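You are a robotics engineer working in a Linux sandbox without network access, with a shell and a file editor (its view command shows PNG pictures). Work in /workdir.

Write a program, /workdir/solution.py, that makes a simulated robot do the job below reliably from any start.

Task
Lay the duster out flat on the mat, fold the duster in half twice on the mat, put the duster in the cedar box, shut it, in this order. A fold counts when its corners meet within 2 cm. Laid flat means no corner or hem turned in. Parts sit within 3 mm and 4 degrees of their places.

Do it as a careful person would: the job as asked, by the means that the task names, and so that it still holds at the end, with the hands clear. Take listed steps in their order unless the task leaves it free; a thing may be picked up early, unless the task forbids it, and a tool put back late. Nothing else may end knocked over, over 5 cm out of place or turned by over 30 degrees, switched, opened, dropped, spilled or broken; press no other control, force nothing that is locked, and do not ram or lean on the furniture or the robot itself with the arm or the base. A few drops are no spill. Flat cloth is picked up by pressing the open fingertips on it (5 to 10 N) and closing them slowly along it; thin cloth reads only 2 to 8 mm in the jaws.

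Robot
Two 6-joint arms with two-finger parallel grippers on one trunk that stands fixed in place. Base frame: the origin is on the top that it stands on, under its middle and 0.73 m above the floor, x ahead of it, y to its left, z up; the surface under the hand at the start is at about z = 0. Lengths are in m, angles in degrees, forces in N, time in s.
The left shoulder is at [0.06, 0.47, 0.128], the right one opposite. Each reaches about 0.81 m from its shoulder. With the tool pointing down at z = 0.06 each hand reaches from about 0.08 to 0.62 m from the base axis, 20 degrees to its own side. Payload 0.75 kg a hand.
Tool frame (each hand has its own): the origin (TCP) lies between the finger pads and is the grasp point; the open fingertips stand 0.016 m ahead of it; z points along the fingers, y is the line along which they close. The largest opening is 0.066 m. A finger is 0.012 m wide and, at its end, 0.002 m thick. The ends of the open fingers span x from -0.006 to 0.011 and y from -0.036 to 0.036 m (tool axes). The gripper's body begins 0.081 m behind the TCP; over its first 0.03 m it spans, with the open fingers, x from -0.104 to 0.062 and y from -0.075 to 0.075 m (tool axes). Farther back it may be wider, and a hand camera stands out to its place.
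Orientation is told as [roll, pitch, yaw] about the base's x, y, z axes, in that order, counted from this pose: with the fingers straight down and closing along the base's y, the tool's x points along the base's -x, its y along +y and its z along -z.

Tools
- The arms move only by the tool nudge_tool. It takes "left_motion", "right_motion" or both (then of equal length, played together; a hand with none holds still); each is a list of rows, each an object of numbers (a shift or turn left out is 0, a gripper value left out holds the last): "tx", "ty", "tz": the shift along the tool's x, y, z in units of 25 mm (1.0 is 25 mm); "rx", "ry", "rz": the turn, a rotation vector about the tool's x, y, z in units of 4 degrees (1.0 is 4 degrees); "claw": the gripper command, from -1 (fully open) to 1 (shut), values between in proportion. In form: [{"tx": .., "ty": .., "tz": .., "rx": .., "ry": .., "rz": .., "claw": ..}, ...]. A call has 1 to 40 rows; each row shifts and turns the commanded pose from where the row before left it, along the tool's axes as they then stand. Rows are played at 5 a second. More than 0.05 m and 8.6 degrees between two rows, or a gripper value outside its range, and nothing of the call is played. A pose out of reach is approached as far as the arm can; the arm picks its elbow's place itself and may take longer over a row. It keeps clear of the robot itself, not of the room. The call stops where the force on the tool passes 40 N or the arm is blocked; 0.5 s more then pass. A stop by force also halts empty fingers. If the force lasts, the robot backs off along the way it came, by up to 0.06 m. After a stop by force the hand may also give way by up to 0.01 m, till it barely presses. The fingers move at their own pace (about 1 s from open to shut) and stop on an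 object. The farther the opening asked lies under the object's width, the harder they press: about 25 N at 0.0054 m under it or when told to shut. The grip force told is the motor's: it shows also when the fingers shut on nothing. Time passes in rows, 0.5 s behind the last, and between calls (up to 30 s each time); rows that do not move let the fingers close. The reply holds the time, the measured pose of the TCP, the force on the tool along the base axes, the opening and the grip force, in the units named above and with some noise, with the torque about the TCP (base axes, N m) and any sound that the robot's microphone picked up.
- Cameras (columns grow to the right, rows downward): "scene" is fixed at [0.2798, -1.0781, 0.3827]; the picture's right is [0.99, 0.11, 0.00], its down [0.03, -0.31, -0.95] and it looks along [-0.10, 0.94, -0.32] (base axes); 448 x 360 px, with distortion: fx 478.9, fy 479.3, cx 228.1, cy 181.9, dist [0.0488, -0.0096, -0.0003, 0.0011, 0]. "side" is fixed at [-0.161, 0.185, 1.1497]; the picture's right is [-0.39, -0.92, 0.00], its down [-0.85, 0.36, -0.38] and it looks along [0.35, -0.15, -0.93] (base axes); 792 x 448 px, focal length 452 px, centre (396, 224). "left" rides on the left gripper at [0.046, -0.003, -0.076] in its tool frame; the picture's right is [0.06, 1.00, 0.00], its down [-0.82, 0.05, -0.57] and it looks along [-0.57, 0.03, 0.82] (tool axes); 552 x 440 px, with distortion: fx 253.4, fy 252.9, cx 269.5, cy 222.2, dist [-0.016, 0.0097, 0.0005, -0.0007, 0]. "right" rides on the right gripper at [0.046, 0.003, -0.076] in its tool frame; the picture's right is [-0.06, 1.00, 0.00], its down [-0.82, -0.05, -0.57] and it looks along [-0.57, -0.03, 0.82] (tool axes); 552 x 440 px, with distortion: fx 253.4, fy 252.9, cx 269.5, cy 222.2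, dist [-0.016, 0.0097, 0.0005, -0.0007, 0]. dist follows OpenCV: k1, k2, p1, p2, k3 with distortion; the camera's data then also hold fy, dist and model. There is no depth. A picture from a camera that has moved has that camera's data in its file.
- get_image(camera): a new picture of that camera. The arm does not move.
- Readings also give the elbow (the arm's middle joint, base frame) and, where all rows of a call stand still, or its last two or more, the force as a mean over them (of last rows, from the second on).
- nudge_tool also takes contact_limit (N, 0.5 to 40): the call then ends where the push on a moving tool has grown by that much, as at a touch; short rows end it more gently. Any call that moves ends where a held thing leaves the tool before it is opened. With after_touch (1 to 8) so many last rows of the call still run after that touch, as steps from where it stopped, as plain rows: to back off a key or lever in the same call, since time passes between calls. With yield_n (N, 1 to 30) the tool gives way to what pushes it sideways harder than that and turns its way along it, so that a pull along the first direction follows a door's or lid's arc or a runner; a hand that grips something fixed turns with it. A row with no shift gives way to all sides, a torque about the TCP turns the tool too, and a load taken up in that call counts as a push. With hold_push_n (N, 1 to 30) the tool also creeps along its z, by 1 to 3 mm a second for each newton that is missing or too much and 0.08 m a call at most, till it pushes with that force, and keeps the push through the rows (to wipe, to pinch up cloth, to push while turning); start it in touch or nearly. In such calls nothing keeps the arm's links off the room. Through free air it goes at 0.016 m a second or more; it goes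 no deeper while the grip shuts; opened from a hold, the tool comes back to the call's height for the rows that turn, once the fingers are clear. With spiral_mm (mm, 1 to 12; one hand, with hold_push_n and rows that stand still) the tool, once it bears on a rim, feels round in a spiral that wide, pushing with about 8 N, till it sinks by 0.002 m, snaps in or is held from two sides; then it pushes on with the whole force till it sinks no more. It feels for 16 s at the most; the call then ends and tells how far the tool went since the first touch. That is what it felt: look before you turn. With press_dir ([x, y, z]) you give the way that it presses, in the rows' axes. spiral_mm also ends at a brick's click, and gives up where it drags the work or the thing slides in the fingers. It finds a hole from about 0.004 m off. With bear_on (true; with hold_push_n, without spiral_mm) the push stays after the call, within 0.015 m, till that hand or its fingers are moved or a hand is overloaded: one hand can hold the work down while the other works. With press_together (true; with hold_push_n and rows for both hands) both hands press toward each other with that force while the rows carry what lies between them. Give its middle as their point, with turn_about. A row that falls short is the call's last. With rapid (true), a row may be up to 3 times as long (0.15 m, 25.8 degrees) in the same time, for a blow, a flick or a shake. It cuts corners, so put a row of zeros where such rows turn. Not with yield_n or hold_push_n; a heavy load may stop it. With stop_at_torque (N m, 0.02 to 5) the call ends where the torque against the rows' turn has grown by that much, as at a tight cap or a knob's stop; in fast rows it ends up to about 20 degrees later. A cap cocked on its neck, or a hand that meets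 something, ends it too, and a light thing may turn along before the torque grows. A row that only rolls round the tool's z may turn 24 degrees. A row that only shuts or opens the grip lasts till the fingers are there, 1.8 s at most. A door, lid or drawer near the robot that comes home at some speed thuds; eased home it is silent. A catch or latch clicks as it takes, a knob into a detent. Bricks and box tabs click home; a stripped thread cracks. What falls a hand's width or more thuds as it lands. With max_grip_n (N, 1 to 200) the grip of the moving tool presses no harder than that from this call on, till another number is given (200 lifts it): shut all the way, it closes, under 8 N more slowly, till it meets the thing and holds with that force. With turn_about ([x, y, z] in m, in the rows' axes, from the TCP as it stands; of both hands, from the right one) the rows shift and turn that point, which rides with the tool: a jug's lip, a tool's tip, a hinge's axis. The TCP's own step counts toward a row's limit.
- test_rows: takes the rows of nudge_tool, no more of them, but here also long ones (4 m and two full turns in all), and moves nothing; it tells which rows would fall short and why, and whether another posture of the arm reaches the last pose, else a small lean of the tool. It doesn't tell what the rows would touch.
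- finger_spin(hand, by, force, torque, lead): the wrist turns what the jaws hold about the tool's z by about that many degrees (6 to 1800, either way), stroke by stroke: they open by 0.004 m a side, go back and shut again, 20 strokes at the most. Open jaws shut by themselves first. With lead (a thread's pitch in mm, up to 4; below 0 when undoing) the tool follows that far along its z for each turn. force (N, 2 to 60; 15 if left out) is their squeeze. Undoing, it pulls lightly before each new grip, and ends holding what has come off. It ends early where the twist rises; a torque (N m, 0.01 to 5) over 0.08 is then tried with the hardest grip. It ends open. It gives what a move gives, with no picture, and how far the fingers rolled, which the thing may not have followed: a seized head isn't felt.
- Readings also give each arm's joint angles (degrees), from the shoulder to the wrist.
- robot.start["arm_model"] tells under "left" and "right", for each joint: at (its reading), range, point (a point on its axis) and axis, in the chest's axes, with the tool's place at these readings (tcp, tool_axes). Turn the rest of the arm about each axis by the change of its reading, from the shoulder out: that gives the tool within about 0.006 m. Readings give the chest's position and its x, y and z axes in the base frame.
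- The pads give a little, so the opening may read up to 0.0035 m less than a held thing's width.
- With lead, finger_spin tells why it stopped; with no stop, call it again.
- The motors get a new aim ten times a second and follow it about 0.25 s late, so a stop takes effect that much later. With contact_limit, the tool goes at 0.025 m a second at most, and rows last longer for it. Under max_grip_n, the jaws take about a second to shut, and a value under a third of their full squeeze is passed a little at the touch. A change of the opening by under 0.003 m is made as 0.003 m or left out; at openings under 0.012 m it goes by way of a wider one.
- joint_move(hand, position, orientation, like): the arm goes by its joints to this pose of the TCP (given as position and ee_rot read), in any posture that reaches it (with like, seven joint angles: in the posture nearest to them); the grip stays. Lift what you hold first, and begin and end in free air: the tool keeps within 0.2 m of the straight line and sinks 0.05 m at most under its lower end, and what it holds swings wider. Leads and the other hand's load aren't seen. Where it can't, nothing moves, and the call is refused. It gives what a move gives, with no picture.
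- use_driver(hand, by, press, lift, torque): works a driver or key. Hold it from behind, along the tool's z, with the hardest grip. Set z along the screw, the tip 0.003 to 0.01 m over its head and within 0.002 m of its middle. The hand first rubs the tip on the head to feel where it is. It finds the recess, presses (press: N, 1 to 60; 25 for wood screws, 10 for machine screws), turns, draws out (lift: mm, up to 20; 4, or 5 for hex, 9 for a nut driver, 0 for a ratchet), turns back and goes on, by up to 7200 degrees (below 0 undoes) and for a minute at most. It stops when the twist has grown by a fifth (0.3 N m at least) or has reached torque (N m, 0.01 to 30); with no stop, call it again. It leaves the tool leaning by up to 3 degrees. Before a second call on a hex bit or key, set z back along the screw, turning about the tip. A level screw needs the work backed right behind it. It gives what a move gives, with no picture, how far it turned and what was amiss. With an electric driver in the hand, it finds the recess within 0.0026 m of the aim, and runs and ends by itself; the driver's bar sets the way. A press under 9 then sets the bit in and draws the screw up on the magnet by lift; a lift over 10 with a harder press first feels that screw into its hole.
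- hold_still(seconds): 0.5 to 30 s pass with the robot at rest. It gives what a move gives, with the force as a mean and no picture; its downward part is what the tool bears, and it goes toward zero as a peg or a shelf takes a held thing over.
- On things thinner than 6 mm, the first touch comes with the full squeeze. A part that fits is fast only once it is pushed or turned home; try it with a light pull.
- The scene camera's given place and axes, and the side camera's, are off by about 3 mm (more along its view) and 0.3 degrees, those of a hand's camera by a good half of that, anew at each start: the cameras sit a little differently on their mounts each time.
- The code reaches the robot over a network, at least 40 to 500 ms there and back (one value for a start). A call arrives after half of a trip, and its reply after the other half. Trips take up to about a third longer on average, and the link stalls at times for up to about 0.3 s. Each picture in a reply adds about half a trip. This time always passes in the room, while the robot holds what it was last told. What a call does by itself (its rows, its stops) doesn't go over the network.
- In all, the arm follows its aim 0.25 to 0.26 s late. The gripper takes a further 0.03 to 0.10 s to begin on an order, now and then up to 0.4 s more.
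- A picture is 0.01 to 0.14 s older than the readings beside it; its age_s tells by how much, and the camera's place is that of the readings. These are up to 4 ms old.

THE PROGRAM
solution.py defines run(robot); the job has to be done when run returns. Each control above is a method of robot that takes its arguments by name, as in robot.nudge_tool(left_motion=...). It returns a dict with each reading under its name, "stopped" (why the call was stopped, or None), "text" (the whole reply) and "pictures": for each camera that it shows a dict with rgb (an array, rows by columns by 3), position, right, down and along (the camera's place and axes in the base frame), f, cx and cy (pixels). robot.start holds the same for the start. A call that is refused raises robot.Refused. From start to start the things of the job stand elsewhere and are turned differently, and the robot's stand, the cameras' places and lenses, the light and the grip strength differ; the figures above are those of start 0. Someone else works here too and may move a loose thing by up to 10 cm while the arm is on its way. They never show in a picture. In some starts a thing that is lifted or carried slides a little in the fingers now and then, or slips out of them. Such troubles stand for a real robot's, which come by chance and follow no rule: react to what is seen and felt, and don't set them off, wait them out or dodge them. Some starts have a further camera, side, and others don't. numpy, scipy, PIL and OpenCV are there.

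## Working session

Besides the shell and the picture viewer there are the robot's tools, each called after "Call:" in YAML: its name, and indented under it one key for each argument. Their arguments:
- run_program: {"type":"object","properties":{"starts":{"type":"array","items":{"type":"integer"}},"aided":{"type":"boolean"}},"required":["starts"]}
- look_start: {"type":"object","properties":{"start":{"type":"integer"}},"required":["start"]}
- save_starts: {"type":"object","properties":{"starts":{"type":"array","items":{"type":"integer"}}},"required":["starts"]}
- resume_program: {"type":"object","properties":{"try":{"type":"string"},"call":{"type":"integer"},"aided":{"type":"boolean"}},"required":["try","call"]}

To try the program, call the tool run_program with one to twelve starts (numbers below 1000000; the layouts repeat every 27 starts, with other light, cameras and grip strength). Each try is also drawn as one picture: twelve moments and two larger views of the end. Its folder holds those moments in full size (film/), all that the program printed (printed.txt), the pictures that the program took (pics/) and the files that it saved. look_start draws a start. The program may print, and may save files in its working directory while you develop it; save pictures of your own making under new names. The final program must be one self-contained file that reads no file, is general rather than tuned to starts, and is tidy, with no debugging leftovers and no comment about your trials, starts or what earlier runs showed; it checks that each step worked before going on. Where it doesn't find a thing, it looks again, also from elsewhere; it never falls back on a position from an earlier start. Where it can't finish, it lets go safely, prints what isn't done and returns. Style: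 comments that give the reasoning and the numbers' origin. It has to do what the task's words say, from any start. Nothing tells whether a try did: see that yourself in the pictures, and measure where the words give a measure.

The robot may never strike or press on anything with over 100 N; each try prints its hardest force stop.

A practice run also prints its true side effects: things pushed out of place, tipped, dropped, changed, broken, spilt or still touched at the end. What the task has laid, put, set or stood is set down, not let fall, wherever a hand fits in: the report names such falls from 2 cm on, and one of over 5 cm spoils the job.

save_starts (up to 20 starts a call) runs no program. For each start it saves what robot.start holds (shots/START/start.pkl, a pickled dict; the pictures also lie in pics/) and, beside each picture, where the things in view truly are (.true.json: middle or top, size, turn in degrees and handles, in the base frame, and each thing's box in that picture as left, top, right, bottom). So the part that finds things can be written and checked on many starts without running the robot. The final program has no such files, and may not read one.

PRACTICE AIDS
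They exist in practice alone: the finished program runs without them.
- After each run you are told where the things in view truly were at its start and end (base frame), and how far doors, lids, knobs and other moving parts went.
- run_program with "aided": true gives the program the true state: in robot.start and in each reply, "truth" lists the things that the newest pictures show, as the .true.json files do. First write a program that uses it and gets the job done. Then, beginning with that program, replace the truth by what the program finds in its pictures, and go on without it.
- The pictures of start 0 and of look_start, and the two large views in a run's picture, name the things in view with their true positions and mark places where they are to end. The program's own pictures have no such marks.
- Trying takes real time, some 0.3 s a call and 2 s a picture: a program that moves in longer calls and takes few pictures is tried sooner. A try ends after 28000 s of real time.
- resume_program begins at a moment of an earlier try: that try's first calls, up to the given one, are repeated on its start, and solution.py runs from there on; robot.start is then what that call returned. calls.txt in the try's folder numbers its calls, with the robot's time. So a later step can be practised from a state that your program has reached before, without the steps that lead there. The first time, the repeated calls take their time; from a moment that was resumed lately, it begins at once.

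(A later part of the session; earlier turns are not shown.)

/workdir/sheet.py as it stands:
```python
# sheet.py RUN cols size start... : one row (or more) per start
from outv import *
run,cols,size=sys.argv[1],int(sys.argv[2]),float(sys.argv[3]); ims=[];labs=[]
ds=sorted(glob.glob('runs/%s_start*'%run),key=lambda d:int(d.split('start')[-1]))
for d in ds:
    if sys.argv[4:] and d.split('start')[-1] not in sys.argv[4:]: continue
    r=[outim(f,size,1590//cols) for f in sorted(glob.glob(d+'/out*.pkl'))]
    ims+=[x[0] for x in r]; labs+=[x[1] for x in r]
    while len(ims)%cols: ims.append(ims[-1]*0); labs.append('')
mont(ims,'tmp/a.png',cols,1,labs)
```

```bash
cd /workdir && sed -n '/^QUAD 7/,$p' runs/107_start78/log.txt | cut -c1-220 | head -90
```

```text
QUAD 7 flip t296 #166 open 0.83 mid [331, -152] sides [208, 274, 240, 268] diag [357, 345] blunt [8, 6, 25, 5] tip [100, 118, 164, 103] stray 17 true sides [229, 190, 270, 165] diag [317, 293] open 0.81 top 0.024 z[7, 3,
HEMS [(0.9, 268, -77), (3.3, 259, 102), (3.6, 205, 12), (3.9, 204, -169)]
 #167 t299.0 r 8 [0.2629, -0.2736, 0.214] [6.9, 1.3, 46.3] F [7.7, 5.8, 4.8] w 0.0661 0.1   
PLAN Lay tried 1 tests 1 cpu 1.1 [89, -143]
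 #169 t303.4 l 11 [0.2156, -0.0611, 0.0513] [-1.8, 2.5, 8.6] F [0.8, -2.0, 4.0] w 0.0441 0.0   
 #169 t303.4 r 11 [0.2551, -0.2825, 0.0475] [4.1, 3.3, 10.5] F [1.2, 1.0, 4.5] w 0.0441 0.1   
 #170 t304.5 l 2 [0.2113, -0.0656, 0.0461] [-1.7, 2.6, 8.4] F [-5.1, 18.2, 0.0] w 0.0441 0.0   
 #170 t304.5 r 2 [0.2536, -0.2778, 0.0449] [4.0, 3.7, 11.0] F [-5.8, -6.9, -0.6] w 0.0441 0.1   
 #171 t306.4 l 6 [0.2119, -0.0683, 0.0377] [-2.0, 2.5, 8.4] F [-1.01, 3.91, 2.94] w 0.0441 0.1   
 #171 t306.4 r 6 [0.2578, -0.2742, 0.0336] [4.2, 3.0, 11.0] F [1.17, 0.37, 4.47] w 0.0441 0.0   
 #172 t308.1 l 5 [0.2113, -0.0703, 0.0228] [-2.3, 2.5, 8.4] F [1.3, -1.8, 4.71] w 0.0441 0.1   
 #172 t308.1 r 5 [0.259, -0.2736, 0.0201] [4.1, 2.7, 10.8] F [2.23, 0.21, 9.96] w 0.0437 0.1   
 #173 t309.6 l 4 [0.2113, -0.0704, 0.0226] [-2.3, 2.5, 8.4] F [1.06, -2.03, 7.22] w 0.0437 0.1   
 #173 t309.6 r 4 [0.259, -0.2737, 0.02] [4.1, 2.7, 10.8] F [2.35, 0.36, 11.84] w 0.0437 0.1   
 #174 t311.1 l 4 [0.2113, -0.0706, 0.0225] [-2.4, 2.5, 8.4] F [0.0, 1.16, 8.66] w 0.0437 0.0   
 #175 t318.8 l 11 [0.2157, -0.0908, 0.0227] [-2.6, 2.5, 8.3] F [-4.06, 14.88, 6.0] w 0.0032 6.0   
 #175 t318.8 r 11 [0.2568, -0.2561, 0.0202] [4.0, 2.6, 10.6] F [-4.19, -7.22, 14.58] w 0.0035 5.7   
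 #176 t322.8 l 16 [0.4522, -0.0461, 0.2715] [-34.2, -20.7, 5.8] F [14.4, -21.7, 8.1] w 0.0028 4.3   
 #176 t322.8 r 16 [0.4532, -0.2407, 0.2822] [4.9, 4.6, -0.3] F [-16.5, -6.4, -11.7] w 0.0032 3.6   
 #177 t323.9 l 3 [0.4479, -0.044, 0.2902] [-34.8, -21.2, 5.5] F [-7.2, 6.6, -5.2] w 0.0028 4.4   ['left hand out of reach, approached as far as the arm can: row 2 (row 2: the arm is stretched; short by 0.011 m and 0.0 de
 #177 t323.9 r 3 [0.4533, -0.2401, 0.2914] [5.0, 4.5, -0.1] F [-17.4, -7.4, -12.1] w 0.0032 4.0   ['left hand out of reach, approached as far as the arm can: row 2 (row 2: the arm is stretched; short by 0.011 m and 0.0 d
 #178 t326.5 l 7 [0.1226, -0.0577, 0.0496] [-2.8, 17.0, 0.3] F [4.7, -22.5, -2.6] w 0.0028 4.7 {'rapid': True}  
 #178 t326.5 r 7 [0.1195, -0.2305, 0.0555] [2.8, 19.7, -5.7] F [1.0, 3.3, 5.6] w 0.0024 32.7 {'rapid': True}  
 #179 t328.0 l 4 [0.1028, -0.0603, 0.0358] [-4.0, 18.8, 0.5] F [1.9, -4.4, 2.7] w 0.0028 4.6   
 #179 t328.0 r 4 [0.0986, -0.2279, 0.0347] [2.8, 21.8, -5.8] F [1.4, 2.0, 7.2] w 0.0024 32.4   
ACT hem True [28, 24] t328 #179
 #180 t329.4 l 3 [0.1005, -0.0621, 0.0332] [-4.6, 19.1, 0.4] F [0.7, -2.9, 6.1] w 0.0028 4.3   
 #180 t329.4 r 3 [0.098, -0.2279, 0.0277] [2.6, 22.0, -6.1] F [0.3, 1.7, 12.2] w 0.0021 33.4   
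 #181 t331.9 l 9 [0.0981, -0.0463, 0.0294] [-5.6, 19.0, 0.5] F [3.7, -21.4, 6.7] w 0.0427 0.2 {'hold_push_n': 3.5}  
 #181 t331.9 r 9 [0.0978, -0.2425, 0.0259] [3.5, 21.8, -6.5] F [3.4, 13.9, 7.6] w 0.043 0.0 {'hold_push_n': 3.5}  
 #182 t333.9 l 6 [0.0975, -0.0374, 0.1111] [-2.1, 19.7, 0.3] F [0.5, -1.4, -6.7] w 0.0437 0.0   
 #182 t333.9 r 6 [0.0895, -0.2548, 0.1232] [1.8, 23.6, -4.4] F [0.0, 0.6, -7.1] w 0.0437 0.1   
 #183 t334.9 l 2 [0.0976, -0.0374, 0.1116] [-2.1, 19.7, 0.3] F [0.15, -1.93, -6.73] w 0.0437 0.0   
 #186 t338.4 l 10 [0.2688, 0.2645, 0.2181] [-2.9, -1.2, -50.6] F [6.9, -6.9, 3.7] w 0.0658 0.1   
 #186 t338.4 r 10 [0.0922, -0.1708, 0.3121] [-0.7, 16.8, -0.1] F [-3.0, -9.9, -8.4] w 0.0658 0.1   
 #187 look 30 right 
 #189 t340.8 r 3 [0.122, -0.1795, 0.3126] [-0.4, 16.6, 0.4] F [0.1, 1.4, -0.8] w 0.0658 0.1   
 #190 look 31 right 
 #192 t343.5 r 4 [0.1513, -0.1711, 0.317] [1.5, 33.6, 0.8] F [-7.3, -8.4, -7.9] w 0.0658 0.1   
 #193 look 32 right 
 #195 t346.2 r 4 [0.1316, -0.2753, 0.3171] [1.6, 16.5, 0.7] F [4.1, 6.4, 7.4] w 0.0658 0.0   
 #196 look 33 right 
 #198 t349.3 r 6 [0.1855, -0.1024, 0.3104] [0.4, 16.3, 1.1] F [-6.9, -12.9, -10.1] w 0.0658 0.0   
 #199 look 34 right 
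 #202 t353.0 l 9 [0.2361, 0.2322, 0.3168] [-2.8, 9.5, -47.1] F [-5.0, 6.9, -8.3] w 0.0658 0.1   
 #202 t353.0 r 9 [0.2603, -0.2683, 0.2115] [6.4, 1.9, 47.9] F [7.8, 6.8, 4.0] w 0.0658 0.0   
 #203 look 35 left 
QUAD 8 hem t353 #203 open 0.18 mid [279, 229] sides [116, 140, 54, 200] diag [201, 170] blunt [6, 8, 7, 2] tip [79, 61, 148, 118] stray 35 true sides [215, 143, 79, 232] diag [311, 89] open 0.3 top 0.076 z[35, 29, 29, 20
HEMS []
 #204 t355.0 l 4 [0.269, 0.2643, 0.219] [-2.6, -0.8, -50.8] F [7.1, -7.4, 4.1] w 0.0658 0.0   
 #206 t357.8 l 8 [0.2872, 0.1813, 0.1809] [-3.0, 22.9, -91.5] F [-6.5, 10.0, -2.9] w 0.0658 0.0   
 #207 look 36 left 
 #209 t361.2 l 5 [0.1569, 0.1786, 0.1798] [-3.4, 24.3, -91.8] F [3.7, -11.8, 2.0] w 0.0658 0.1   
 #210 look 37 left 
 #212 t364.1 l 5 [0.284, 0.1921, 0.182] [-2.8, 23.0, -91.7] F [-6.2, 9.7, -4.7] w 0.0658 0.1   
 #213 look 38 left 
 #215 t367.9 l 7 [0.0652, 0.2299, 0.1838] [-3.8, 24.5, -92.0] F [0.7, -10.6, 2.2] w 0.0658 0.0   
 #216 look 39 left 
 #218 t371.0 l 4 [0.0729, 0.1244, 0.1812] [-3.8, 24.2, -91.9] F [-0.2, 10.5, -4.4] w 0.0658 0.1   
 #219 look 40 left 
 #221 t374.6 l 6 [0.2072, 0.268, 0.1837] [-3.3, 23.2, -91.3] F [4.7, -10.0, 2.8] w 0.0658 0.1   
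 #222 look 41 left 
 #224 t378.1 l 6 [0.2179, 0.1041, 0.1807] [-3.3, 23.6, -92.3] F [-5.0, 14.2, -4.3] w 0.0658 0.1   
 #225 look 42 left 
 #227 t381.7 l 6 [0.3807, 0.2281, 0.1757] [-3.1, 22.9, -92.0] F [11.1, -12.4, 3.3] w 0.0658 0.0   
 #228 look 43 left 
 #230 t384.4 l 4 [0.2891, 0.1917, 0.1775] [-3.2, 23.3, -92.0] F [7.6, -11.9, 0.7] w 0.0658 0.1   
 #231 look 44 left 
 #233 t387.4 l 4 [0.3506, 0.101, 0.1791] [-2.7, 23.1, -92.3] F [-10.5, 17.9, -6.7] w 0.0658 0.1   
 #234 look 45 left 
PRINT 387 s: starting over, as the box is not in sight.
CRASH Traceback (most recent call last):
  File "solution.py", line 2367, in run
    try: main()
         ~~~~^^
  File "solution.py", line 2363, in main
    def main(): _run(SPY)
                ~~~~^^^^^
  File "solution.py", line 2238, in run
    job.fold_into_box()
    ~~~~~~~~~~~~~~~~~^^
  File "solution.py", line 2186, in fold_into_box
    quad = self.lay_out()
  File "solution.py", line 2286, in <lambda>
    old=getattr(owner,name); setattr(owner,name,lambda *a,**k: f(old,*a,**k)); return f
                                                               ~^^^^^^^^^^^^
  File "solution.py", line 2432, in _
    if job.rig.time>200: raise Enough
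                         ^^^^^^^^^^^^
<run_path>.Enough
```

```bash
cd /workdir && for r in 097 103 107; do for d in runs/${r}_start*; do grep -a -E "^QUAD [0-9]+ (F1|F2) " $d/log.txt | sed -E "s|^QUAD [0-9]+ (F[12]).*mid (\[[^]]*\]).*|${d#runs/} \1 \2|" | tr '\n' ' '; grep -a "^CAL" $d/log.txt | cut -c1-30; done; done | grep F1; python3 sheet.py 107 8 0.46 74 78 79 81 86 88 90
```

```text
097_start72 F1 [210, -115] 097_start72 F2 [209, -121] 097_start72 F2 [209, -128] 097_start72 F2 [209, -135] CAL [5, 5] [159, -132] -0.2 [a
097_start74 F1 [201, -111] 097_start74 F2 [156, -88] CAL [5, 5] [148, -130] 0.1 [ar
097_start76 F1 [213, -119] CAL [5, 5] [158, -131] -0.1 [a
097_start77 F1 [208, -114] 097_start77 F2 [164, -108] CAL [5, 5] [159, -132] -0.2 [a
097_start78 F1 [217, -104] 097_start78 F2 [234, -102] CAL [5, 5] [159, -131] 0.1 [ar
097_start79 F1 [207, -116] 097_start79 F2 [151, -107] CAL [5, 5] [153, -134] -0.4 [a
097_start80 F1 [206, -119] 097_start80 F2 [154, -96] CAL [5, 5] [155, -133] -0.2 [a
097_start81 F1 [211, -111] 097_start81 F2 [161, -99] CAL [5, 5] [154, -130] 0.2 [ar
097_start82 F1 [211, -120] 097_start82 F2 [160, -100] CAL [5, 5] [160, -131] 0.1 [ar
097_start83 F1 [213, -110] 097_start83 F2 [172, -112] CAL [5, 5] [163, -129] -0.1 [a
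103_start84 F1 [212, -103] 103_start84 F2 [174, -85] CAL [5, 5] [157, -130] 0.7 [ar
103_start85 F1 [218, -113] 103_start85 F2 [169, -104] 103_start85 F2 [169, -103] CAL [5, 5] [163, -132] -0.4 [a
103_start86 F1 [217, -111] 103_start86 F2 [177, -106] CAL [5, 5] [156, -133] -0.5 [a
103_start87 F1 [215, -107] 103_start87 F2 [167, -87] CAL [5, 5] [160, -127] 0.7 [ar
103_start88 F1 [212, -113] 103_start88 F2 [169, -112] CAL [5, 5] [156, -133] -0.5 [a
103_start89 F1 [218, -120] 103_start89 F1 [218, -118] CAL [5, 5] [161, -130] -0.2 [a
103_start90 F1 [217, -113] 103_start90 F2 [168, -103] CAL [5, 5] [158, -133] -0.7 [a
103_start91 F1 [204, -110] 103_start91 F2 [160, -105] CAL [5, 5] [157, -132] 0.1 [ar
103_start92 F1 [202, -112] 103_start92 F2 [160, -97] 103_start92 F2 [160, -97] CAL [5, 5] [151, -132] -0.4 [a
103_start93 F1 [212, -113] 103_start93 F2 [162, -98] CAL [5, 5] [154, -138] -1.2 [a
103_start94 F1 [217, -123] 103_start94 F2 [158, -116] CAL [5, 5] [161, -134] -0.4 [a
103_start95 F1 [218, -112] 103_start95 F2 [175, -100] CAL [5, 5] [163, -132] -0.2 [a
107_start77 F1 [218, -108] 107_start77 F2 [180, -99] CAL [5, 5] [159, -132] -0.2 [a
107_start80 F1 [203, -113] 107_start80 F2 [159, -116] CAL [5, 5] [154, -133] -0.2 [a
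107_start83 F1 [214, -108] CAL [5, 5] [163, -129] -0.1 [a
107_start87 F1 [213, -108] 107_start87 F2 [177, -85] CAL [5, 5] [160, -127] 0.7 [ar
107_start94 F1 [215, -121] 107_start94 F2 [160, -106] CAL [5, 5] [161, -134] -0.4 [a
```

```bash
cd /workdir; wc -l src/*; ls
```

```text
    96 src/10_base.py
   287 src/20_arm.py
    82 src/30_view.py
   172 src/40_mat.py
   222 src/50_cloth.py
   124 src/55_box.py
   176 src/58_scout.py
   329 src/60_hands.py
   130 src/70_flat.py
   233 src/75_fold.py
    60 src/80_lid.py
   313 src/90_job.py
  2224 total
__pycache__
allv.py
build.py
cal.py
calfit.py
cornv.py
crop.py
dev.py
devh.py
exp.py
lag.py
last.sh
mont.py
off.py
offrig.py
old_devh.py
old_devh2.py
outv.py
pick.py
pics
pinv.py
prof.sh
rep.sh
runs
scv.py
sheet.py
shots
show.sh
solution.py
src
start0
t1.py
t2.py
tmp
topv.py
```

```bash
cd /workdir; cat src/90_job*
```

```text
# ---------------------------------------------------------------- the job

# A lay takes 40 s, and a round of laying out, folding and stowing 400 s or more.
MOST_TIME = 3000        # seconds; no lay is begun after that
MOST_ROUNDS = 12


class Job:
    STEPS = ("lay the duster out flat", "fold it once", "fold it again", "put it in the box", "shut the box")

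    def __init__(self, robot):
        self.rig = Rig(robot)
        self.scout = Scout(self.rig)
        self.chance = np.random.default_rng(0)
        self.done = 0                       # how many of the steps hold
        self.last_seen = self.box = None
        self.hem_laid = 0.0                 # the bearing of the hem that was laid last
        self.relaid = False                 # whether the cloth lay open even before that
        self.ironed = []                    # where corners have been ironed since the last lay

    @property
    def place(self):
        """The flat duster's middle: as near as the mast allows, and wholly on the mat."""
        return self.scout.on_mat(0.06, -0.015)

    def step_done(self):
        print(f"{self.rig.time:.0f} s: done and checked: {self.STEPS[self.done]}.")
        self.done += 1

    def lowest(self, place):
        return LID_ON_BOX + 0.016 if self.scout.wooden(place) else 0.015

    def let_go(self):
        let_go(self.rig, self.rig.arms, self.lowest)

    def look(self, radius=0.19, height=0.003):
        outline = self.scout.duster(self.last_seen, radius, height)
        self.last_seen = outline.middle
        return outline

    def cloth_at_box(self, view):
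        outline = Outline(self.box[0], BOX_FLOOR + 0.006, self.scout.wooden)
        outline.add(view)
        return None if outline.mask is None else outline.close()

    def box_seen(self, view):
        """Cloth that hangs over the rim hides the box's shape, and so shows that it still stands there."""
        found = box_in(view)
        if found or self.box is None:
            return found
        cloth = self.cloth_at_box(view)
        inside = cloth and self.within_box(cloth.rim)
        return self.box if cloth and inside.min() < -0.004 and inside.max() > -0.01 else None

    def find_box(self):
        self.box = self.scout.find("box", self.box_seen, [] if self.box is None else [self.box[0]])

    def within_box(self, places):
        """How far these places lie inside the box's walls."""
        middle, yaw = self.box
        return BOX_INNER / 2 - np.abs((places - middle) @ spin("z", yaw)[:2, :2]).max(-1)

    def shift_onto_mat(self, quad):
        """The shift that puts all corners 6 mm inside the mat's edge; zero if they are on it."""
        corners, room = self.scout.from_mat(quad.corners), MAT_SIZE / 2
        if np.abs(corners).max() < room - 0.002:
            return vec(0, 0)
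        shift = np.minimum(room - 0.008 - corners.max(0), 0) + np.maximum(0.008 - room - corners.min(0), 0)
        return self.scout.calibration.mat[:2, :2] @ shift

    # ------------------------------------------------------------ laying out

    def fetches(self, outline):
        """Plans that bring the cloth back to the mat from the box or from its board."""
        self.find_box()
        places, depth = outline.chart.places[outline.mask], outline.depth[outline.mask]
        # The open fingers need 35 mm to the walls, on either side of them.
        free = np.abs(self.within_box(places) + 0.004) > 0.04
        spot = places[np.argmax(np.minimum(depth, 0.03) + 0.03 * free)]
        floor = BOX_FLOOR if self.scout.wooden(spot) else 0.0
        for turn in (0, 90):
            yield from one_handed(self.rig.left, spot, heading(self.box[1] + turn), self.place, floor)

    def ways_to_spread(self, outline, history, flip):
        """The next moves, best first, as (kind, plans).

        Hung by a corner, the heap shows the corner across from it.  Hung by those two, it shows a
        whole hem.  Hung by a hem, it opens; each further hem takes out what the last one left.
        """
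        rig, lays = self.rig, [None] + [kind for kind in history if kind not in ("missed", "slide", "iron")]
        last, place = lays[-1], self.place + vec(0, self.chance.uniform(-0.005, 0.005))
        stuck = lays[-3:] == ["hem"] * 3 and outline.openness < 0.8
        deep = last == "hem" and outline.openness < 0.62
        if (last in ("ends", "hem") or outline.openness > 0.7) and not stuck:
            hems = []
            for doubt, first, end in outline.hems():
                way = bearing(outline.rim[end] - outline.rim[first])
                if last == "ends":
                    # That lay leaves a triangle: its far side is a bend, its left side a single hem.
                    doubt += 9 * (abs(wrap(way - 90)) < 20) - 3 * (abs(wrap(way + 135)) < 30)
                elif last in ("hem", "flip") and outline.openness < 0.95:
                    # The hem that was just laid keeps what its pinches have caught.
                    doubt += 1.5 * (abs(wrap(way - self.hem_laid)) < 45)
                # A lay toward the robot is the longer one, and drags the cloth smooth.  A flip leaves
                # the held hem turned in, so it goes outward for such a lay to follow.
                for outward, facing, cost in ((flip, -90, 0), (not flip, 90, 2)):
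                    if doubt < 4.5 and abs(wrap(way - facing)) < MOST_TURN:
                        hems.append((doubt + cost, first, end, outward))
            for doubt, first, end, outward in sorted(hems):
                # With the best hem out of reach, the cloth goes where both hands reach all of it.
                goal = place + (doubt > min(hems)[0] + 0.7 and not outward) * vec(0.05, 0.065)
                yield "flip" if flip else "hem", lays_by_a_hem(rig, outline, goal, first, end, outward, flip, deep)
        # Pinched across its weave, cloth may shear instead of rising, so a miss is not repeated as it was.
        skew = 35 * (history[-1:] == ["missed"])
        if last == "corner" or (last != "ends" and outline.openness > 0.45):
            yield "ends", lays_by_both_ends(rig, outline, place, skew)
        yield "corner", lays_by_a_corner(rig, outline, place, skew)

    def is_laid(self, quad):
        return quad.is_flat() and not self.shift_onto_mat(quad).any()

    def times_ironed(self, corner):
        return sum(norm(corner - done) < 0.05 for done in self.ironed)

    def ways_to_finish(self, quad, history):
        """The moves for a cloth that lies open, but with ripples, a curled corner or over the mat's edge."""
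        if quad.is_rippled() and not self.is_laid(quad) and history[-3:] != ["slide"] * 3:
            # Once it slides, it springs back into shape; if it lies in its place, it is slid away and back.
            shift = self.shift_onto_mat(quad)
            yield "slide", slides(self.rig, quad, shift if norm(shift) > 0.02 * (not quad.is_flat()) else vec(0.03, 0))
        for index in np.argsort(-quad.blunt):
            times = self.times_ironed(quad.corners[index])
            # A large flap may fall open by its weight in a further lay.
            curled = quad.is_open() and 0.008 < quad.blunt[index] and (quad.blunt[index] < 0.024 or self.relaid)
            # A corner that merely stands up would be tucked in by the fold.
            if (curled and times == 0) or (self.is_laid(quad) and times < 2 and quad.stands_up(index)):
                self.ironed.append(quad.corners[index])
                yield "iron", irons(self.rig, quad, index)

    def next_move(self, quad, history):
        """The kind of the next move and its plan; None once the cloth lies flat on the mat."""
        outline = quad.outline
        self.scout.rest()
        if self.scout.wooden(outline.chart.places[outline.mask]).mean() < 0.5:
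            # A corner that ironing has not opened is curled under the cloth.
            flip = quad.is_open() and any(map(self.times_ironed, quad.corners[quad.blunt > 0.009]))
            moves = self.ways_to_finish(quad, history)
            if history[-2:] == ["missed"] * 2 and not self.is_laid(quad):
                moves = [("corner", lays_from_anywhere(self.rig, outline, self.place, self.chance))]
            elif not self.is_laid(quad):
                moves = itertools.chain(moves, self.ways_to_spread(outline, history, flip))
            for kind, makers in moves:
                plan = first_feasible(self.rig, makers, self.scout.wooden)
                if plan:
                    return kind, plan
        if self.is_laid(quad):
            return None
        plan = first_feasible(self.rig, self.fetches(outline))
        if plan is None:
            raise Trouble("no hand can take hold of the duster where it lies")
        return "fetch", plan

    def make_move(self, kind, plan):
        """Tells what became of the move: its kind, 'missed' or 'lost'."""
        if kind in ("slide", "iron"):
            plan.carry(self.rig)
            return kind
        if not plan.take(self.rig):
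            return "missed"
        self.last_seen, self.ironed = self.place, []
        # A hem is laid briskly, so that the far corners keep trailing.
        if not plan.carry(self.rig, 0.4 if kind in ("hem", "flip") else 0.22):
            return "lost"
        if kind in ("hem", "flip"):
            self.hem_laid = 90 * np.sign(plan.end[0] - plan.start[0])
            smooth_and_let_go(self.rig, plan.turned, plan.bite)
        return kind

    def lay_out(self):
        history, self.ironed = [], []
        while True:
            quad = Quad(self.look())
            if self.is_laid(quad):
                quad = self.scout.inspect(quad)
            move = self.next_move(quad, history)
            if move is None:
                return quad
            if self.rig.time > MOST_TIME:
                raise Trouble("the duster does not lie flat, and the time is up")
            if move[0] not in ("slide", "iron"):
                self.relaid = quad.is_open()
            try:
                history.append(self.make_move(*move))
            except Trouble:
                history.append("missed")
            self.let_go()

    # ------------------------------------------------------------ folding and stowing

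    def attempt(self, plan):
        """True if the hands got hold of the cloth and kept it to the end."""
        try:
            return plan.take(self.rig) and plan.carry(self.rig)
        except Trouble:
            return False

    def fold(self, quad, folds, before, after):
        """Folds a cloth that measures 'before' into one that measures 'after'."""
        for _ in range(3):
            self.scout.rest()
            plan = first_feasible(self.rig, folds(self.rig, quad, self.place), self.scout.wooden)
            if plan is None:
                raise Trouble("the hands cannot fold the duster where it lies")
            if self.attempt(plan):
                self.last_seen = self.place + vec(-0.03 * (after == PACKET), 0.035)
            self.let_go()
            quad = Quad(self.look(0.17, 0.005))
            if quad.is_folded(after) and norm(self.shift_onto_mat(quad)) < 0.02:
                return quad
            if not quad.is_folded(before):
                break
        raise Trouble("the fold's corners do not meet")

    def stow(self, packet):
        for nip in NIPS:
            self.find_box()
            self.scout.rest()
            plan = first_feasible(self.rig, stows(self.rig, packet, self.box, nip))
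            if plan is None:
                raise Trouble("the hands cannot take the folded duster where it lies")
            if self.attempt(plan):
                return self.check_stowed()
            self.let_go()
            packet = Quad(self.look(0.12, 0.005))
            if not packet.is_folded(PACKET) or self.scout.wooden(packet.middle):
                break
        raise Trouble("the folded duster was not carried to the box")

    def check_stowed(self):
        self.find_box()
        self.last_seen = self.box[0]
        outline = self.cloth_at_box(self.rig.left.view)
        if outline is None or self.within_box(outline.rim).min() < -0.004:
            raise Trouble("the duster is not wholly in the box")
        if not Quad(outline).is_folded(PACKET, arched=True):
            raise Trouble("the duster came unfolded in the box")

    def fold_into_box(self):
        """A step that fails has spoiled the ones before it, so they are done again."""
        for rounds_left in reversed(range(MOST_ROUNDS)):
            try:
                self.done = 0
                quad = self.lay_out()
                self.step_done()
                quad = self.fold(quad, first_folds, SQUARE, STRIP)
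                self.step_done()
                quad = self.fold(quad, second_folds, STRIP, PACKET)
                self.step_done()
                self.stow(quad)
                self.step_done()
                return
            except Trouble as trouble:
                if not rounds_left or self.rig.time > MOST_TIME:
                    raise
                print(f"{self.rig.time:.0f} s: starting over, as {trouble}.")
                self.let_go()

    # ------------------------------------------------------------ shutting

    def lid_seen(self, view):
        """The lid's middle, its yaw, and the height of its upper face: on the board or on the box."""
        for height in (LID_ON_BOARD, LID_ON_BOX):
            found = lid_in(view, height)
            if found and abs(found[2]) < 0.02:
                return found[0], found[1], height + found[2]
        return None

    def shut(self):
        guesses = []
        for _ in range(6):
            middle, yaw, height = self.scout.find("lid", self.lid_seen, guesses)
            on_box = height > (LID_ON_BOARD + LID_ON_BOX) / 2
            # A lid whose plug has not entered stands 3 mm or more too high.
            if on_box and height < LID_ON_BOX + 0.002 and norm(middle - self.box[0]) < 0.006:
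                self.step_done()
                return
            level = max(height, LID_ON_BOX) if on_box else LID_ON_BOARD
            plan = first_feasible(self.rig, (lambda: Shut(self.rig.left, (middle, yaw), level, self.box, hand_yaw)
                                             for hand_yaw in (-45, -70, -20, 0, -90)))
            if plan is None:
                raise Trouble("the hand cannot take the lid where it lies")
            plan.carry(self.rig)
            guesses = [self.box[0], middle]
        raise Trouble("the lid does not go home")

    def withdraw(self):
        self.let_go()
        self.scout.rest()


def run(robot):
    job = Job(robot)
    try:
        job.scout.calibrate()
        job.fold_into_box()
        job.shut()
        print("Done: the duster is folded twice and lies in the shut box.")
    except Trouble as trouble:
        print(f"Gave up: {trouble}.  Not done: {'; '.join(Job.STEPS[job.done:])}.")
    try:
        job.withdraw()
    except Trouble as trouble:
        print(f"The hands could not be drawn back: {trouble}.")
```

```bash
cd /workdir; cat src/75_fold*
```

```text
# ---------------------------------------------------------------- plans for folding and stowing

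def first_folds(rig, flat, place):
    """Pinched up by the middles of its side hems, the cloth hangs in two equal halves: that is the fold.

    The hands then turn a quarter and lay it over to the left.  They lean outward just enough to
    pinch at the same time: one pinch alone would pull the cloth askew.
    """
    right, left = flat.at(0.5, 0), flat.at(0.5, 1)
    along = unit(left - right)
    spots = left - 0.022 * along, right + 0.022 * along
    for end_y, way, crease, lean in itertools.product((0.095, 0.075, 0.055), (0.18, 0.16), (180, 0), (10, 13)):
        # The lower half goes round the outside of the bend, so it is given 7 mm more than the upper one.
        grips = {arm: Grip(spot + 0.0035 * heading(crease), attitude(bearing(along) + 90 + 90 * side_of(arm), lean))
                 for arm, spot in zip(rig.arms, spots)}
        end = place + vec(-0.004, end_y)
        if hands_gap(*(grip.pose(0.005) for grip in grips.values())) >= HANDS_APART:
            # The cloth is let down till its corners touch before it moves on.  They are then dragged
            # over the mat for 4 cm, which keeps the lower ones from being rolled under.
            yield lambda: Lay(grips, 0.044, 0.13, end - vec(0, way), end, wrap(crease - bearing(along)), drop=0.022)


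class TurnOver:
    """A plan for the second fold: the strip's far end is turned over onto its near end.

    A pinch from above would leave the lower layer behind, and a finger pushed under the cloth would
    shift it.  So the left hand pinches the crease, which joins the layers, and lifts it until the far
    end stands on its hems like a ramp.  The right hand's jaws go round the ramp's foot.  The ramp is
    lowered onto one finger while the other rolls on top, and they take the corners by their faces.
    """

    BITE = 0.03
    # The holds, as distances from the far edge and from the strip's side.
    CREASE_HOLD, CORNER_HOLD = (0.04, 0.022), (0.03, 0.03)
    # The stiff crease holds the upper half back and to the right, and the beak draws the corners
    # along as it leaves.  So each hand goes this much farther toward the robot and to the left.
    CREASE_LAG, CORNER_LAG = (0.0, 0.008), (0.006, 0.005)
    # The left fingertips on their way up: how far they have gone toward the hems, their height and tilt.
    RAMP = ((0.0, 0.015, 0), (0.005, 0.03, 25), (0.015, 0.055, 25), (0.03, 0.078, 20), (0.047, 0.093, 12))
    # The right hand's inner fingertip as the ramp comes down: its distances from where the far edge
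    # and the hems lay, and its height; then the hand's heading, tilt and roll.
    ROLL = ((0.009, 0.056, 0.016, 170, 46, 10), (0.011, 0.043, 0.013, 164, 48, 35),
            (0.014, 0.032, 0.011, 157, 49, 62), (0.019, 0.026, 0.009, 150, 50, 90))

    def __init__(self, rig, strip, near_end, lean):
        left, right = rig.arms
        ahead = self.ahead = unit(strip.at(1, 0.5) - strip.at(0, 0.5))
        aside = self.aside = across(ahead)
        yaw = bearing(ahead)

        def tilted(tilt, turn, lean):
            return rotation(-vec(ahead, 0) * np.radians(tilt)) @ attitude(yaw + turn, lean)

        # The strip is first drawn ahead, so that the left hand ends clear of the mast.
        self.drag = ahead * max(0.01, near_end - strip.at(0, 1)[0])
        self.target = strip.at(0, 0) + self.drag
        self.starts, self.ends = {}, {}
        for arm, side, (depth, inset), (back, over) in ((left, 1, self.CREASE_HOLD, self.CREASE_LAG),
                                                        (right, 0, self.CORNER_HOLD, self.CORNER_LAG)):
            inward = -side_of(arm) * inset * aside
            self.starts[arm] = strip.at(1, side) - depth * ahead + inward
            self.ends[arm] = strip.at(0, side) + self.drag + (depth - back) * ahead + inward + over * aside
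        # The inner finger stays put, while the outer one pushes the crease up against it.
        self.grips = {left: Grip(self.starts[left] + aside * self.BITE / 2, attitude(yaw, lean), -aside).anchored()}
        self.lift = [tip_pose(vec(self.starts[left] - way * aside, height), tilted(tilt, 0, lean))
                     for way, height, tilt in self.RAMP]
        roll = [skimming(strip.at(1, 0) - depth * ahead + inset * aside, beak(heading(yaw + turn), tilt, -roll),
                         FULL_OPENING, height) for depth, inset, height, turn, tilt, roll in self.ROLL]
        self.before = shifted(roll[0], vec(0.04 * ahead, 0.002))
        self.lowering = [dict(zip(rig.arms, poses)) for poses in zip(self.lift[::-1], roll)]
        # Each hand's axes at the turn's start, top and end.  Both keep their wrists outward.
        self.axes = {left: (tilted(25, 0, lean), tilted(0, -90, 44), tilted(35, -180, 20)),
                     right: (roll[-1][:3, :3], tilted(0, 90, 38), beak(heading(yaw + 30), 45, 90))}
        self.heights = {left: (0.03, 0.02), right: (0.02, 0.012)}

    def arc(self, shares, shift=0.0):
        """Stages of the turn.  It is flatter than a half circle, so the cloth never pulls taut."""
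        stages = []
        for share in shares:
            stages.append({})
            for arm, axes in self.axes.items():
                start, end = self.starts[arm] + self.drag, self.ends[arm] + shift
                half = int(share > 0.5)
                R = between(pose_of(0, axes[half]), pose_of(0, axes[half + 1]), 2 * share - half)[:3, :3]
                height = np.interp(share, (0, 1), self.heights[arm]) + 0.33 * norm(end - start) * np.sin(np.pi * share)
                stages[-1][arm] = tip_pose(vec(start + (end - start) * (1 - np.cos(np.pi * share)) / 2, height), R)
        return stages

    def reach_in(self, rig):
        return rig.route({rig.right: shifted(self.before, vec(-0.02 * self.aside, 0.05))}) + [{rig.right: self.before}]

    def stages(self, rig):
        lift = [{rig.left: pose} for pose in self.lift]
        return (approach(rig, hover(self.grips)) + lift[:1] + self.reach_in(rig) + lift[1:] + self.lowering
                + self.arc(np.linspace(0, 1, 9)))

    def take(self, rig):
        left, right = rig.arms
        if (not pinch(rig, self.grips, self.BITE) or rig.move({left: self.lift[0]}, speed=0.06)
                or rig.follow(self.reach_in(rig), speed=0.2) or rig.move({left: self.lift[1:]}, speed=0.08)):
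            return False
        rig.settle({left: self.lift[-1], right: self.before}, within=0.002, tries=2)
        # Each aim stays ahead of its hand by what friction and weight hold the hand back.
        leads = {arm: arm.aim @ inverse(arm.pose) for arm in rig.arms}
        for stages in (self.lowering[:1], self.lowering[1:]):
            if rig.follow([{arm: leads[arm] @ pose for arm, pose in stage.items()} for stage in stages], speed=0.06):
                return False
        rig.settle(self.lowering[-1], within=0.003, tries=1)
        # Two flat layers read 2.4 mm, and one reads half of that.
        if shut_beak(rig, right) and holding([left]) and right.width > 0.0017:
            return True
        draw_out(rig, [right])
        return False

    def near_corner(self, rig, expected):
        """How far the near corner lies from its planned place: the stiff crease pushes it about."""
        shift = corner_shift(rig.look(rig.right), self.target, -self.ahead - self.aside)
        return expected if shift is None else shift

    def carry(self, rig):
        """True if the cloth stayed in both hands until it lay."""
        if rig.follow(self.arc(np.linspace(0, 0.87, 8)), speed=0.1) or not holding(rig.arms):
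            return False
        # Following the near corner pushes it a little farther, so it is looked at twice.
        shift = self.near_corner(rig, vec(0, 0))
        rig.follow(self.arc([0.87], shift), speed=0.06)
        last, = self.arc([1.0], self.near_corner(rig, shift))
        rig.move(last, speed=0.06)
        rig.settle(last, tries=2)
        draw_out(rig, rig.arms)
        return True


def second_folds(rig, strip, place):
    for near_end, lean in itertools.product((-0.105, -0.09), (30, 36)):
        yield lambda: TurnOver(rig, strip, place[0] + near_end, lean)


class Stow:
    """A plan: the left hand takes the packet well inside its left side and lays it into the box.

    Held on a crease, the layers would fan out as they hang; held far from both creases, they cannot.
    But cloth does not slide up a finger.  So the right hand first nips the closed corner, which stands
    off the mat, and lifts it: the left hand's finger then gets under that side without touching it.
    """

    OPENING, LIFT = 0.04, 0.055             # of the right hand
    # The left hand's lower fingertip on its way under the packet, as (distance outside it, height).
    # Above 6 mm it may pass between the packet's halves, and below 2 mm it digs into the mat.
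    RUN = ((0.028, 0.012), (0.025, 0.0075), (0.017, 0.0045), (0.004, 0.004), (-0.01, 0.004), (-0.024, 0.0045))
    # It enters at this share of the way from the corner on the mat to the nip; nearer, the side sags too low.
    SHARE = 0.54
    # The fingertips' way down, as (distance past the box's middle, height).  The packet hangs 0.09 m
    # below them: its low end brushes over the rim, and so trails when it lands.
    WAY_IN = ((-0.12, 0.19), (-0.12, 0.16), (-0.08, 0.135), (-0.045, 0.105), (-0.015, 0.072), (0.005, 0.047),
              (0.02, 0.035))

    def __init__(self, rig, packet, box, skew, height, least_nip):
        ahead, out = unit(packet.at(1, 0.5) - packet.at(0, 0.5)), unit(packet.at(1, 1) - packet.middle)
        aside, yaw = across(ahead), bearing(ahead)
        reach = packet.outline.rim @ out
        corner = packet.outline.rim[reach > reach.max() - 0.015].mean(0)
        corner = corner + out * (reach.max() - corner @ out)
        R, self.least_nip = beak(heading(yaw + 180 - skew), 45, -90), least_nip
        self.before = {rig.right: skimming(corner + 0.012 * out, R, self.OPENING, 0.012)}
        self.nip = [skimming(corner + way * out, R, self.OPENING, height) for way in (0.012, -0.018)]
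        # As it lifts, the right hand swings its wrist out of the left one's way, and draws the packet 1 cm along.
        self.lift = tip_pose(vec(corner - 0.024 * out, self.LIFT), beak(heading(yaw + 165 - skew), 68, -90))
        self.foot, self.outward = packet.at(0, 1) + 0.01 * out, aside - ahead
        edge, R = self.foot + self.SHARE * (tip_of(self.lift)[:2] - self.foot), beak(-aside, 45, 90)
        self.lookout = {rig.left: skimming(edge + 0.036 * aside - 0.012 * ahead, R, FULL_OPENING, 0.025)}
        self.run = [skimming(edge + way * aside, R, FULL_OPENING, height) for way, height in self.RUN]
        inward, held = heading(yaw + 90 + wrap(box[1] - yaw, 90)), tip_of(self.run[-1])[:2]
        middle = box[0] + 0.005 * across(inward)    # the hold lies that far beyond the middle of the side
        way_in = [tip_pose(vec(middle + way * inward, height), beak(-inward, 35, 90)) for way, height in self.WAY_IN]
        self.way = [tip_pose(vec(held - 0.005 * aside, 0.06), R), tip_pose(vec(held - 0.03 * aside, 0.13), R),
                    tip_pose(vec((held + tip_of(way_in[0])[:2]) / 2, 0.185), R)] + way_in

    def stages(self, rig):
        left, right = rig.arms
        return (approach(rig, self.before) + [{right: self.lift}] + approach(rig, self.lookout)
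                + [{left: self.run[-1]}, {right: shifted(self.lift, -0.05 * self.lift[:3, 2])}]
                + [{left: pose} for pose in self.way])

    def bite(self, rig):
        """The left hand goes under the lifted side and shuts."""
        arm = rig.left
        come_to(rig, self.lookout, FULL_OPENING)
        shift = corner_shift(rig.look(arm), self.foot, self.outward)
        if shift is None:
            return
        # Each step puts right what friction made the last one miss.
        goals = [pose[:3, 3] + vec((1 - self.SHARE) * shift, 0) for pose in self.run]
        if not any(rig.move({arm: shifted(arm.aim, goal - arm.pose[:3, 3])}, speed=0.04) for goal in goals):
            for _ in range(3):
                if not rig.play({arm: [(None, now) for now in vec(np.linspace(arm.width, 0, 8)[1:], 0, 0)]}):
                    break
        # All four layers read 3 mm or more, and the upper half alone 2.4 mm.
        if not 0.0027 < arm.width < 0.012:
            draw_out(rig, [arm])

    def take(self, rig):
        right = rig.right
        come_to(rig, self.before, self.OPENING)
        # The pads give 1 mm under a squeeze of 30 N.
        if (scoop(rig, right, *self.nip) and right.width + right.squeeze / 30000 > self.least_nip
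                and not rig.move({right: self.lift}, speed=0.06) and holding([right])):
            rig.settle({right: self.lift}, tries=1)
            self.bite(rig)
        draw_out(rig, [right])
        return holding([rig.left])

    def carry(self, rig):
        """True if the packet stayed in the hand until it lay in the box."""
        arm = rig.left
        rig.travel({rig.right: resting_pose(rig.right)})
        if rig.move({arm: self.way}, speed=0.1) or not holding([arm]):
            return False
        pose = arm.aim
        upward = pose[:3, 1] * np.sign(pose[2, 1])
        rig.play({arm: [(shifted(pose, upward * opening / 2), opening) for opening in (0.007, 0.014, 0.02, 0.02)]})
        rig.move({arm: [shifted(arm.aim, -pose[:3, 2] * way) for way in (0.03, 0.1)]}, speed=0.07)
        return True


# The attempts at the nip, as (the fingertip's height, the least thickness that will do).  A nip under
# 3.8 mm has only the upper half, so the next goes lower; under 3 mm the fingertip may stick on the mat.
NIPS = ((0.004, 0.0038), (0.003, 0.0038), (0.003, 0.003), (0.004, 0.0))


def stows(rig, packet, box, nip):
    for skew in (15, 25, 35):
        yield lambda: Stow(rig, packet, box, skew, *nip)
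```

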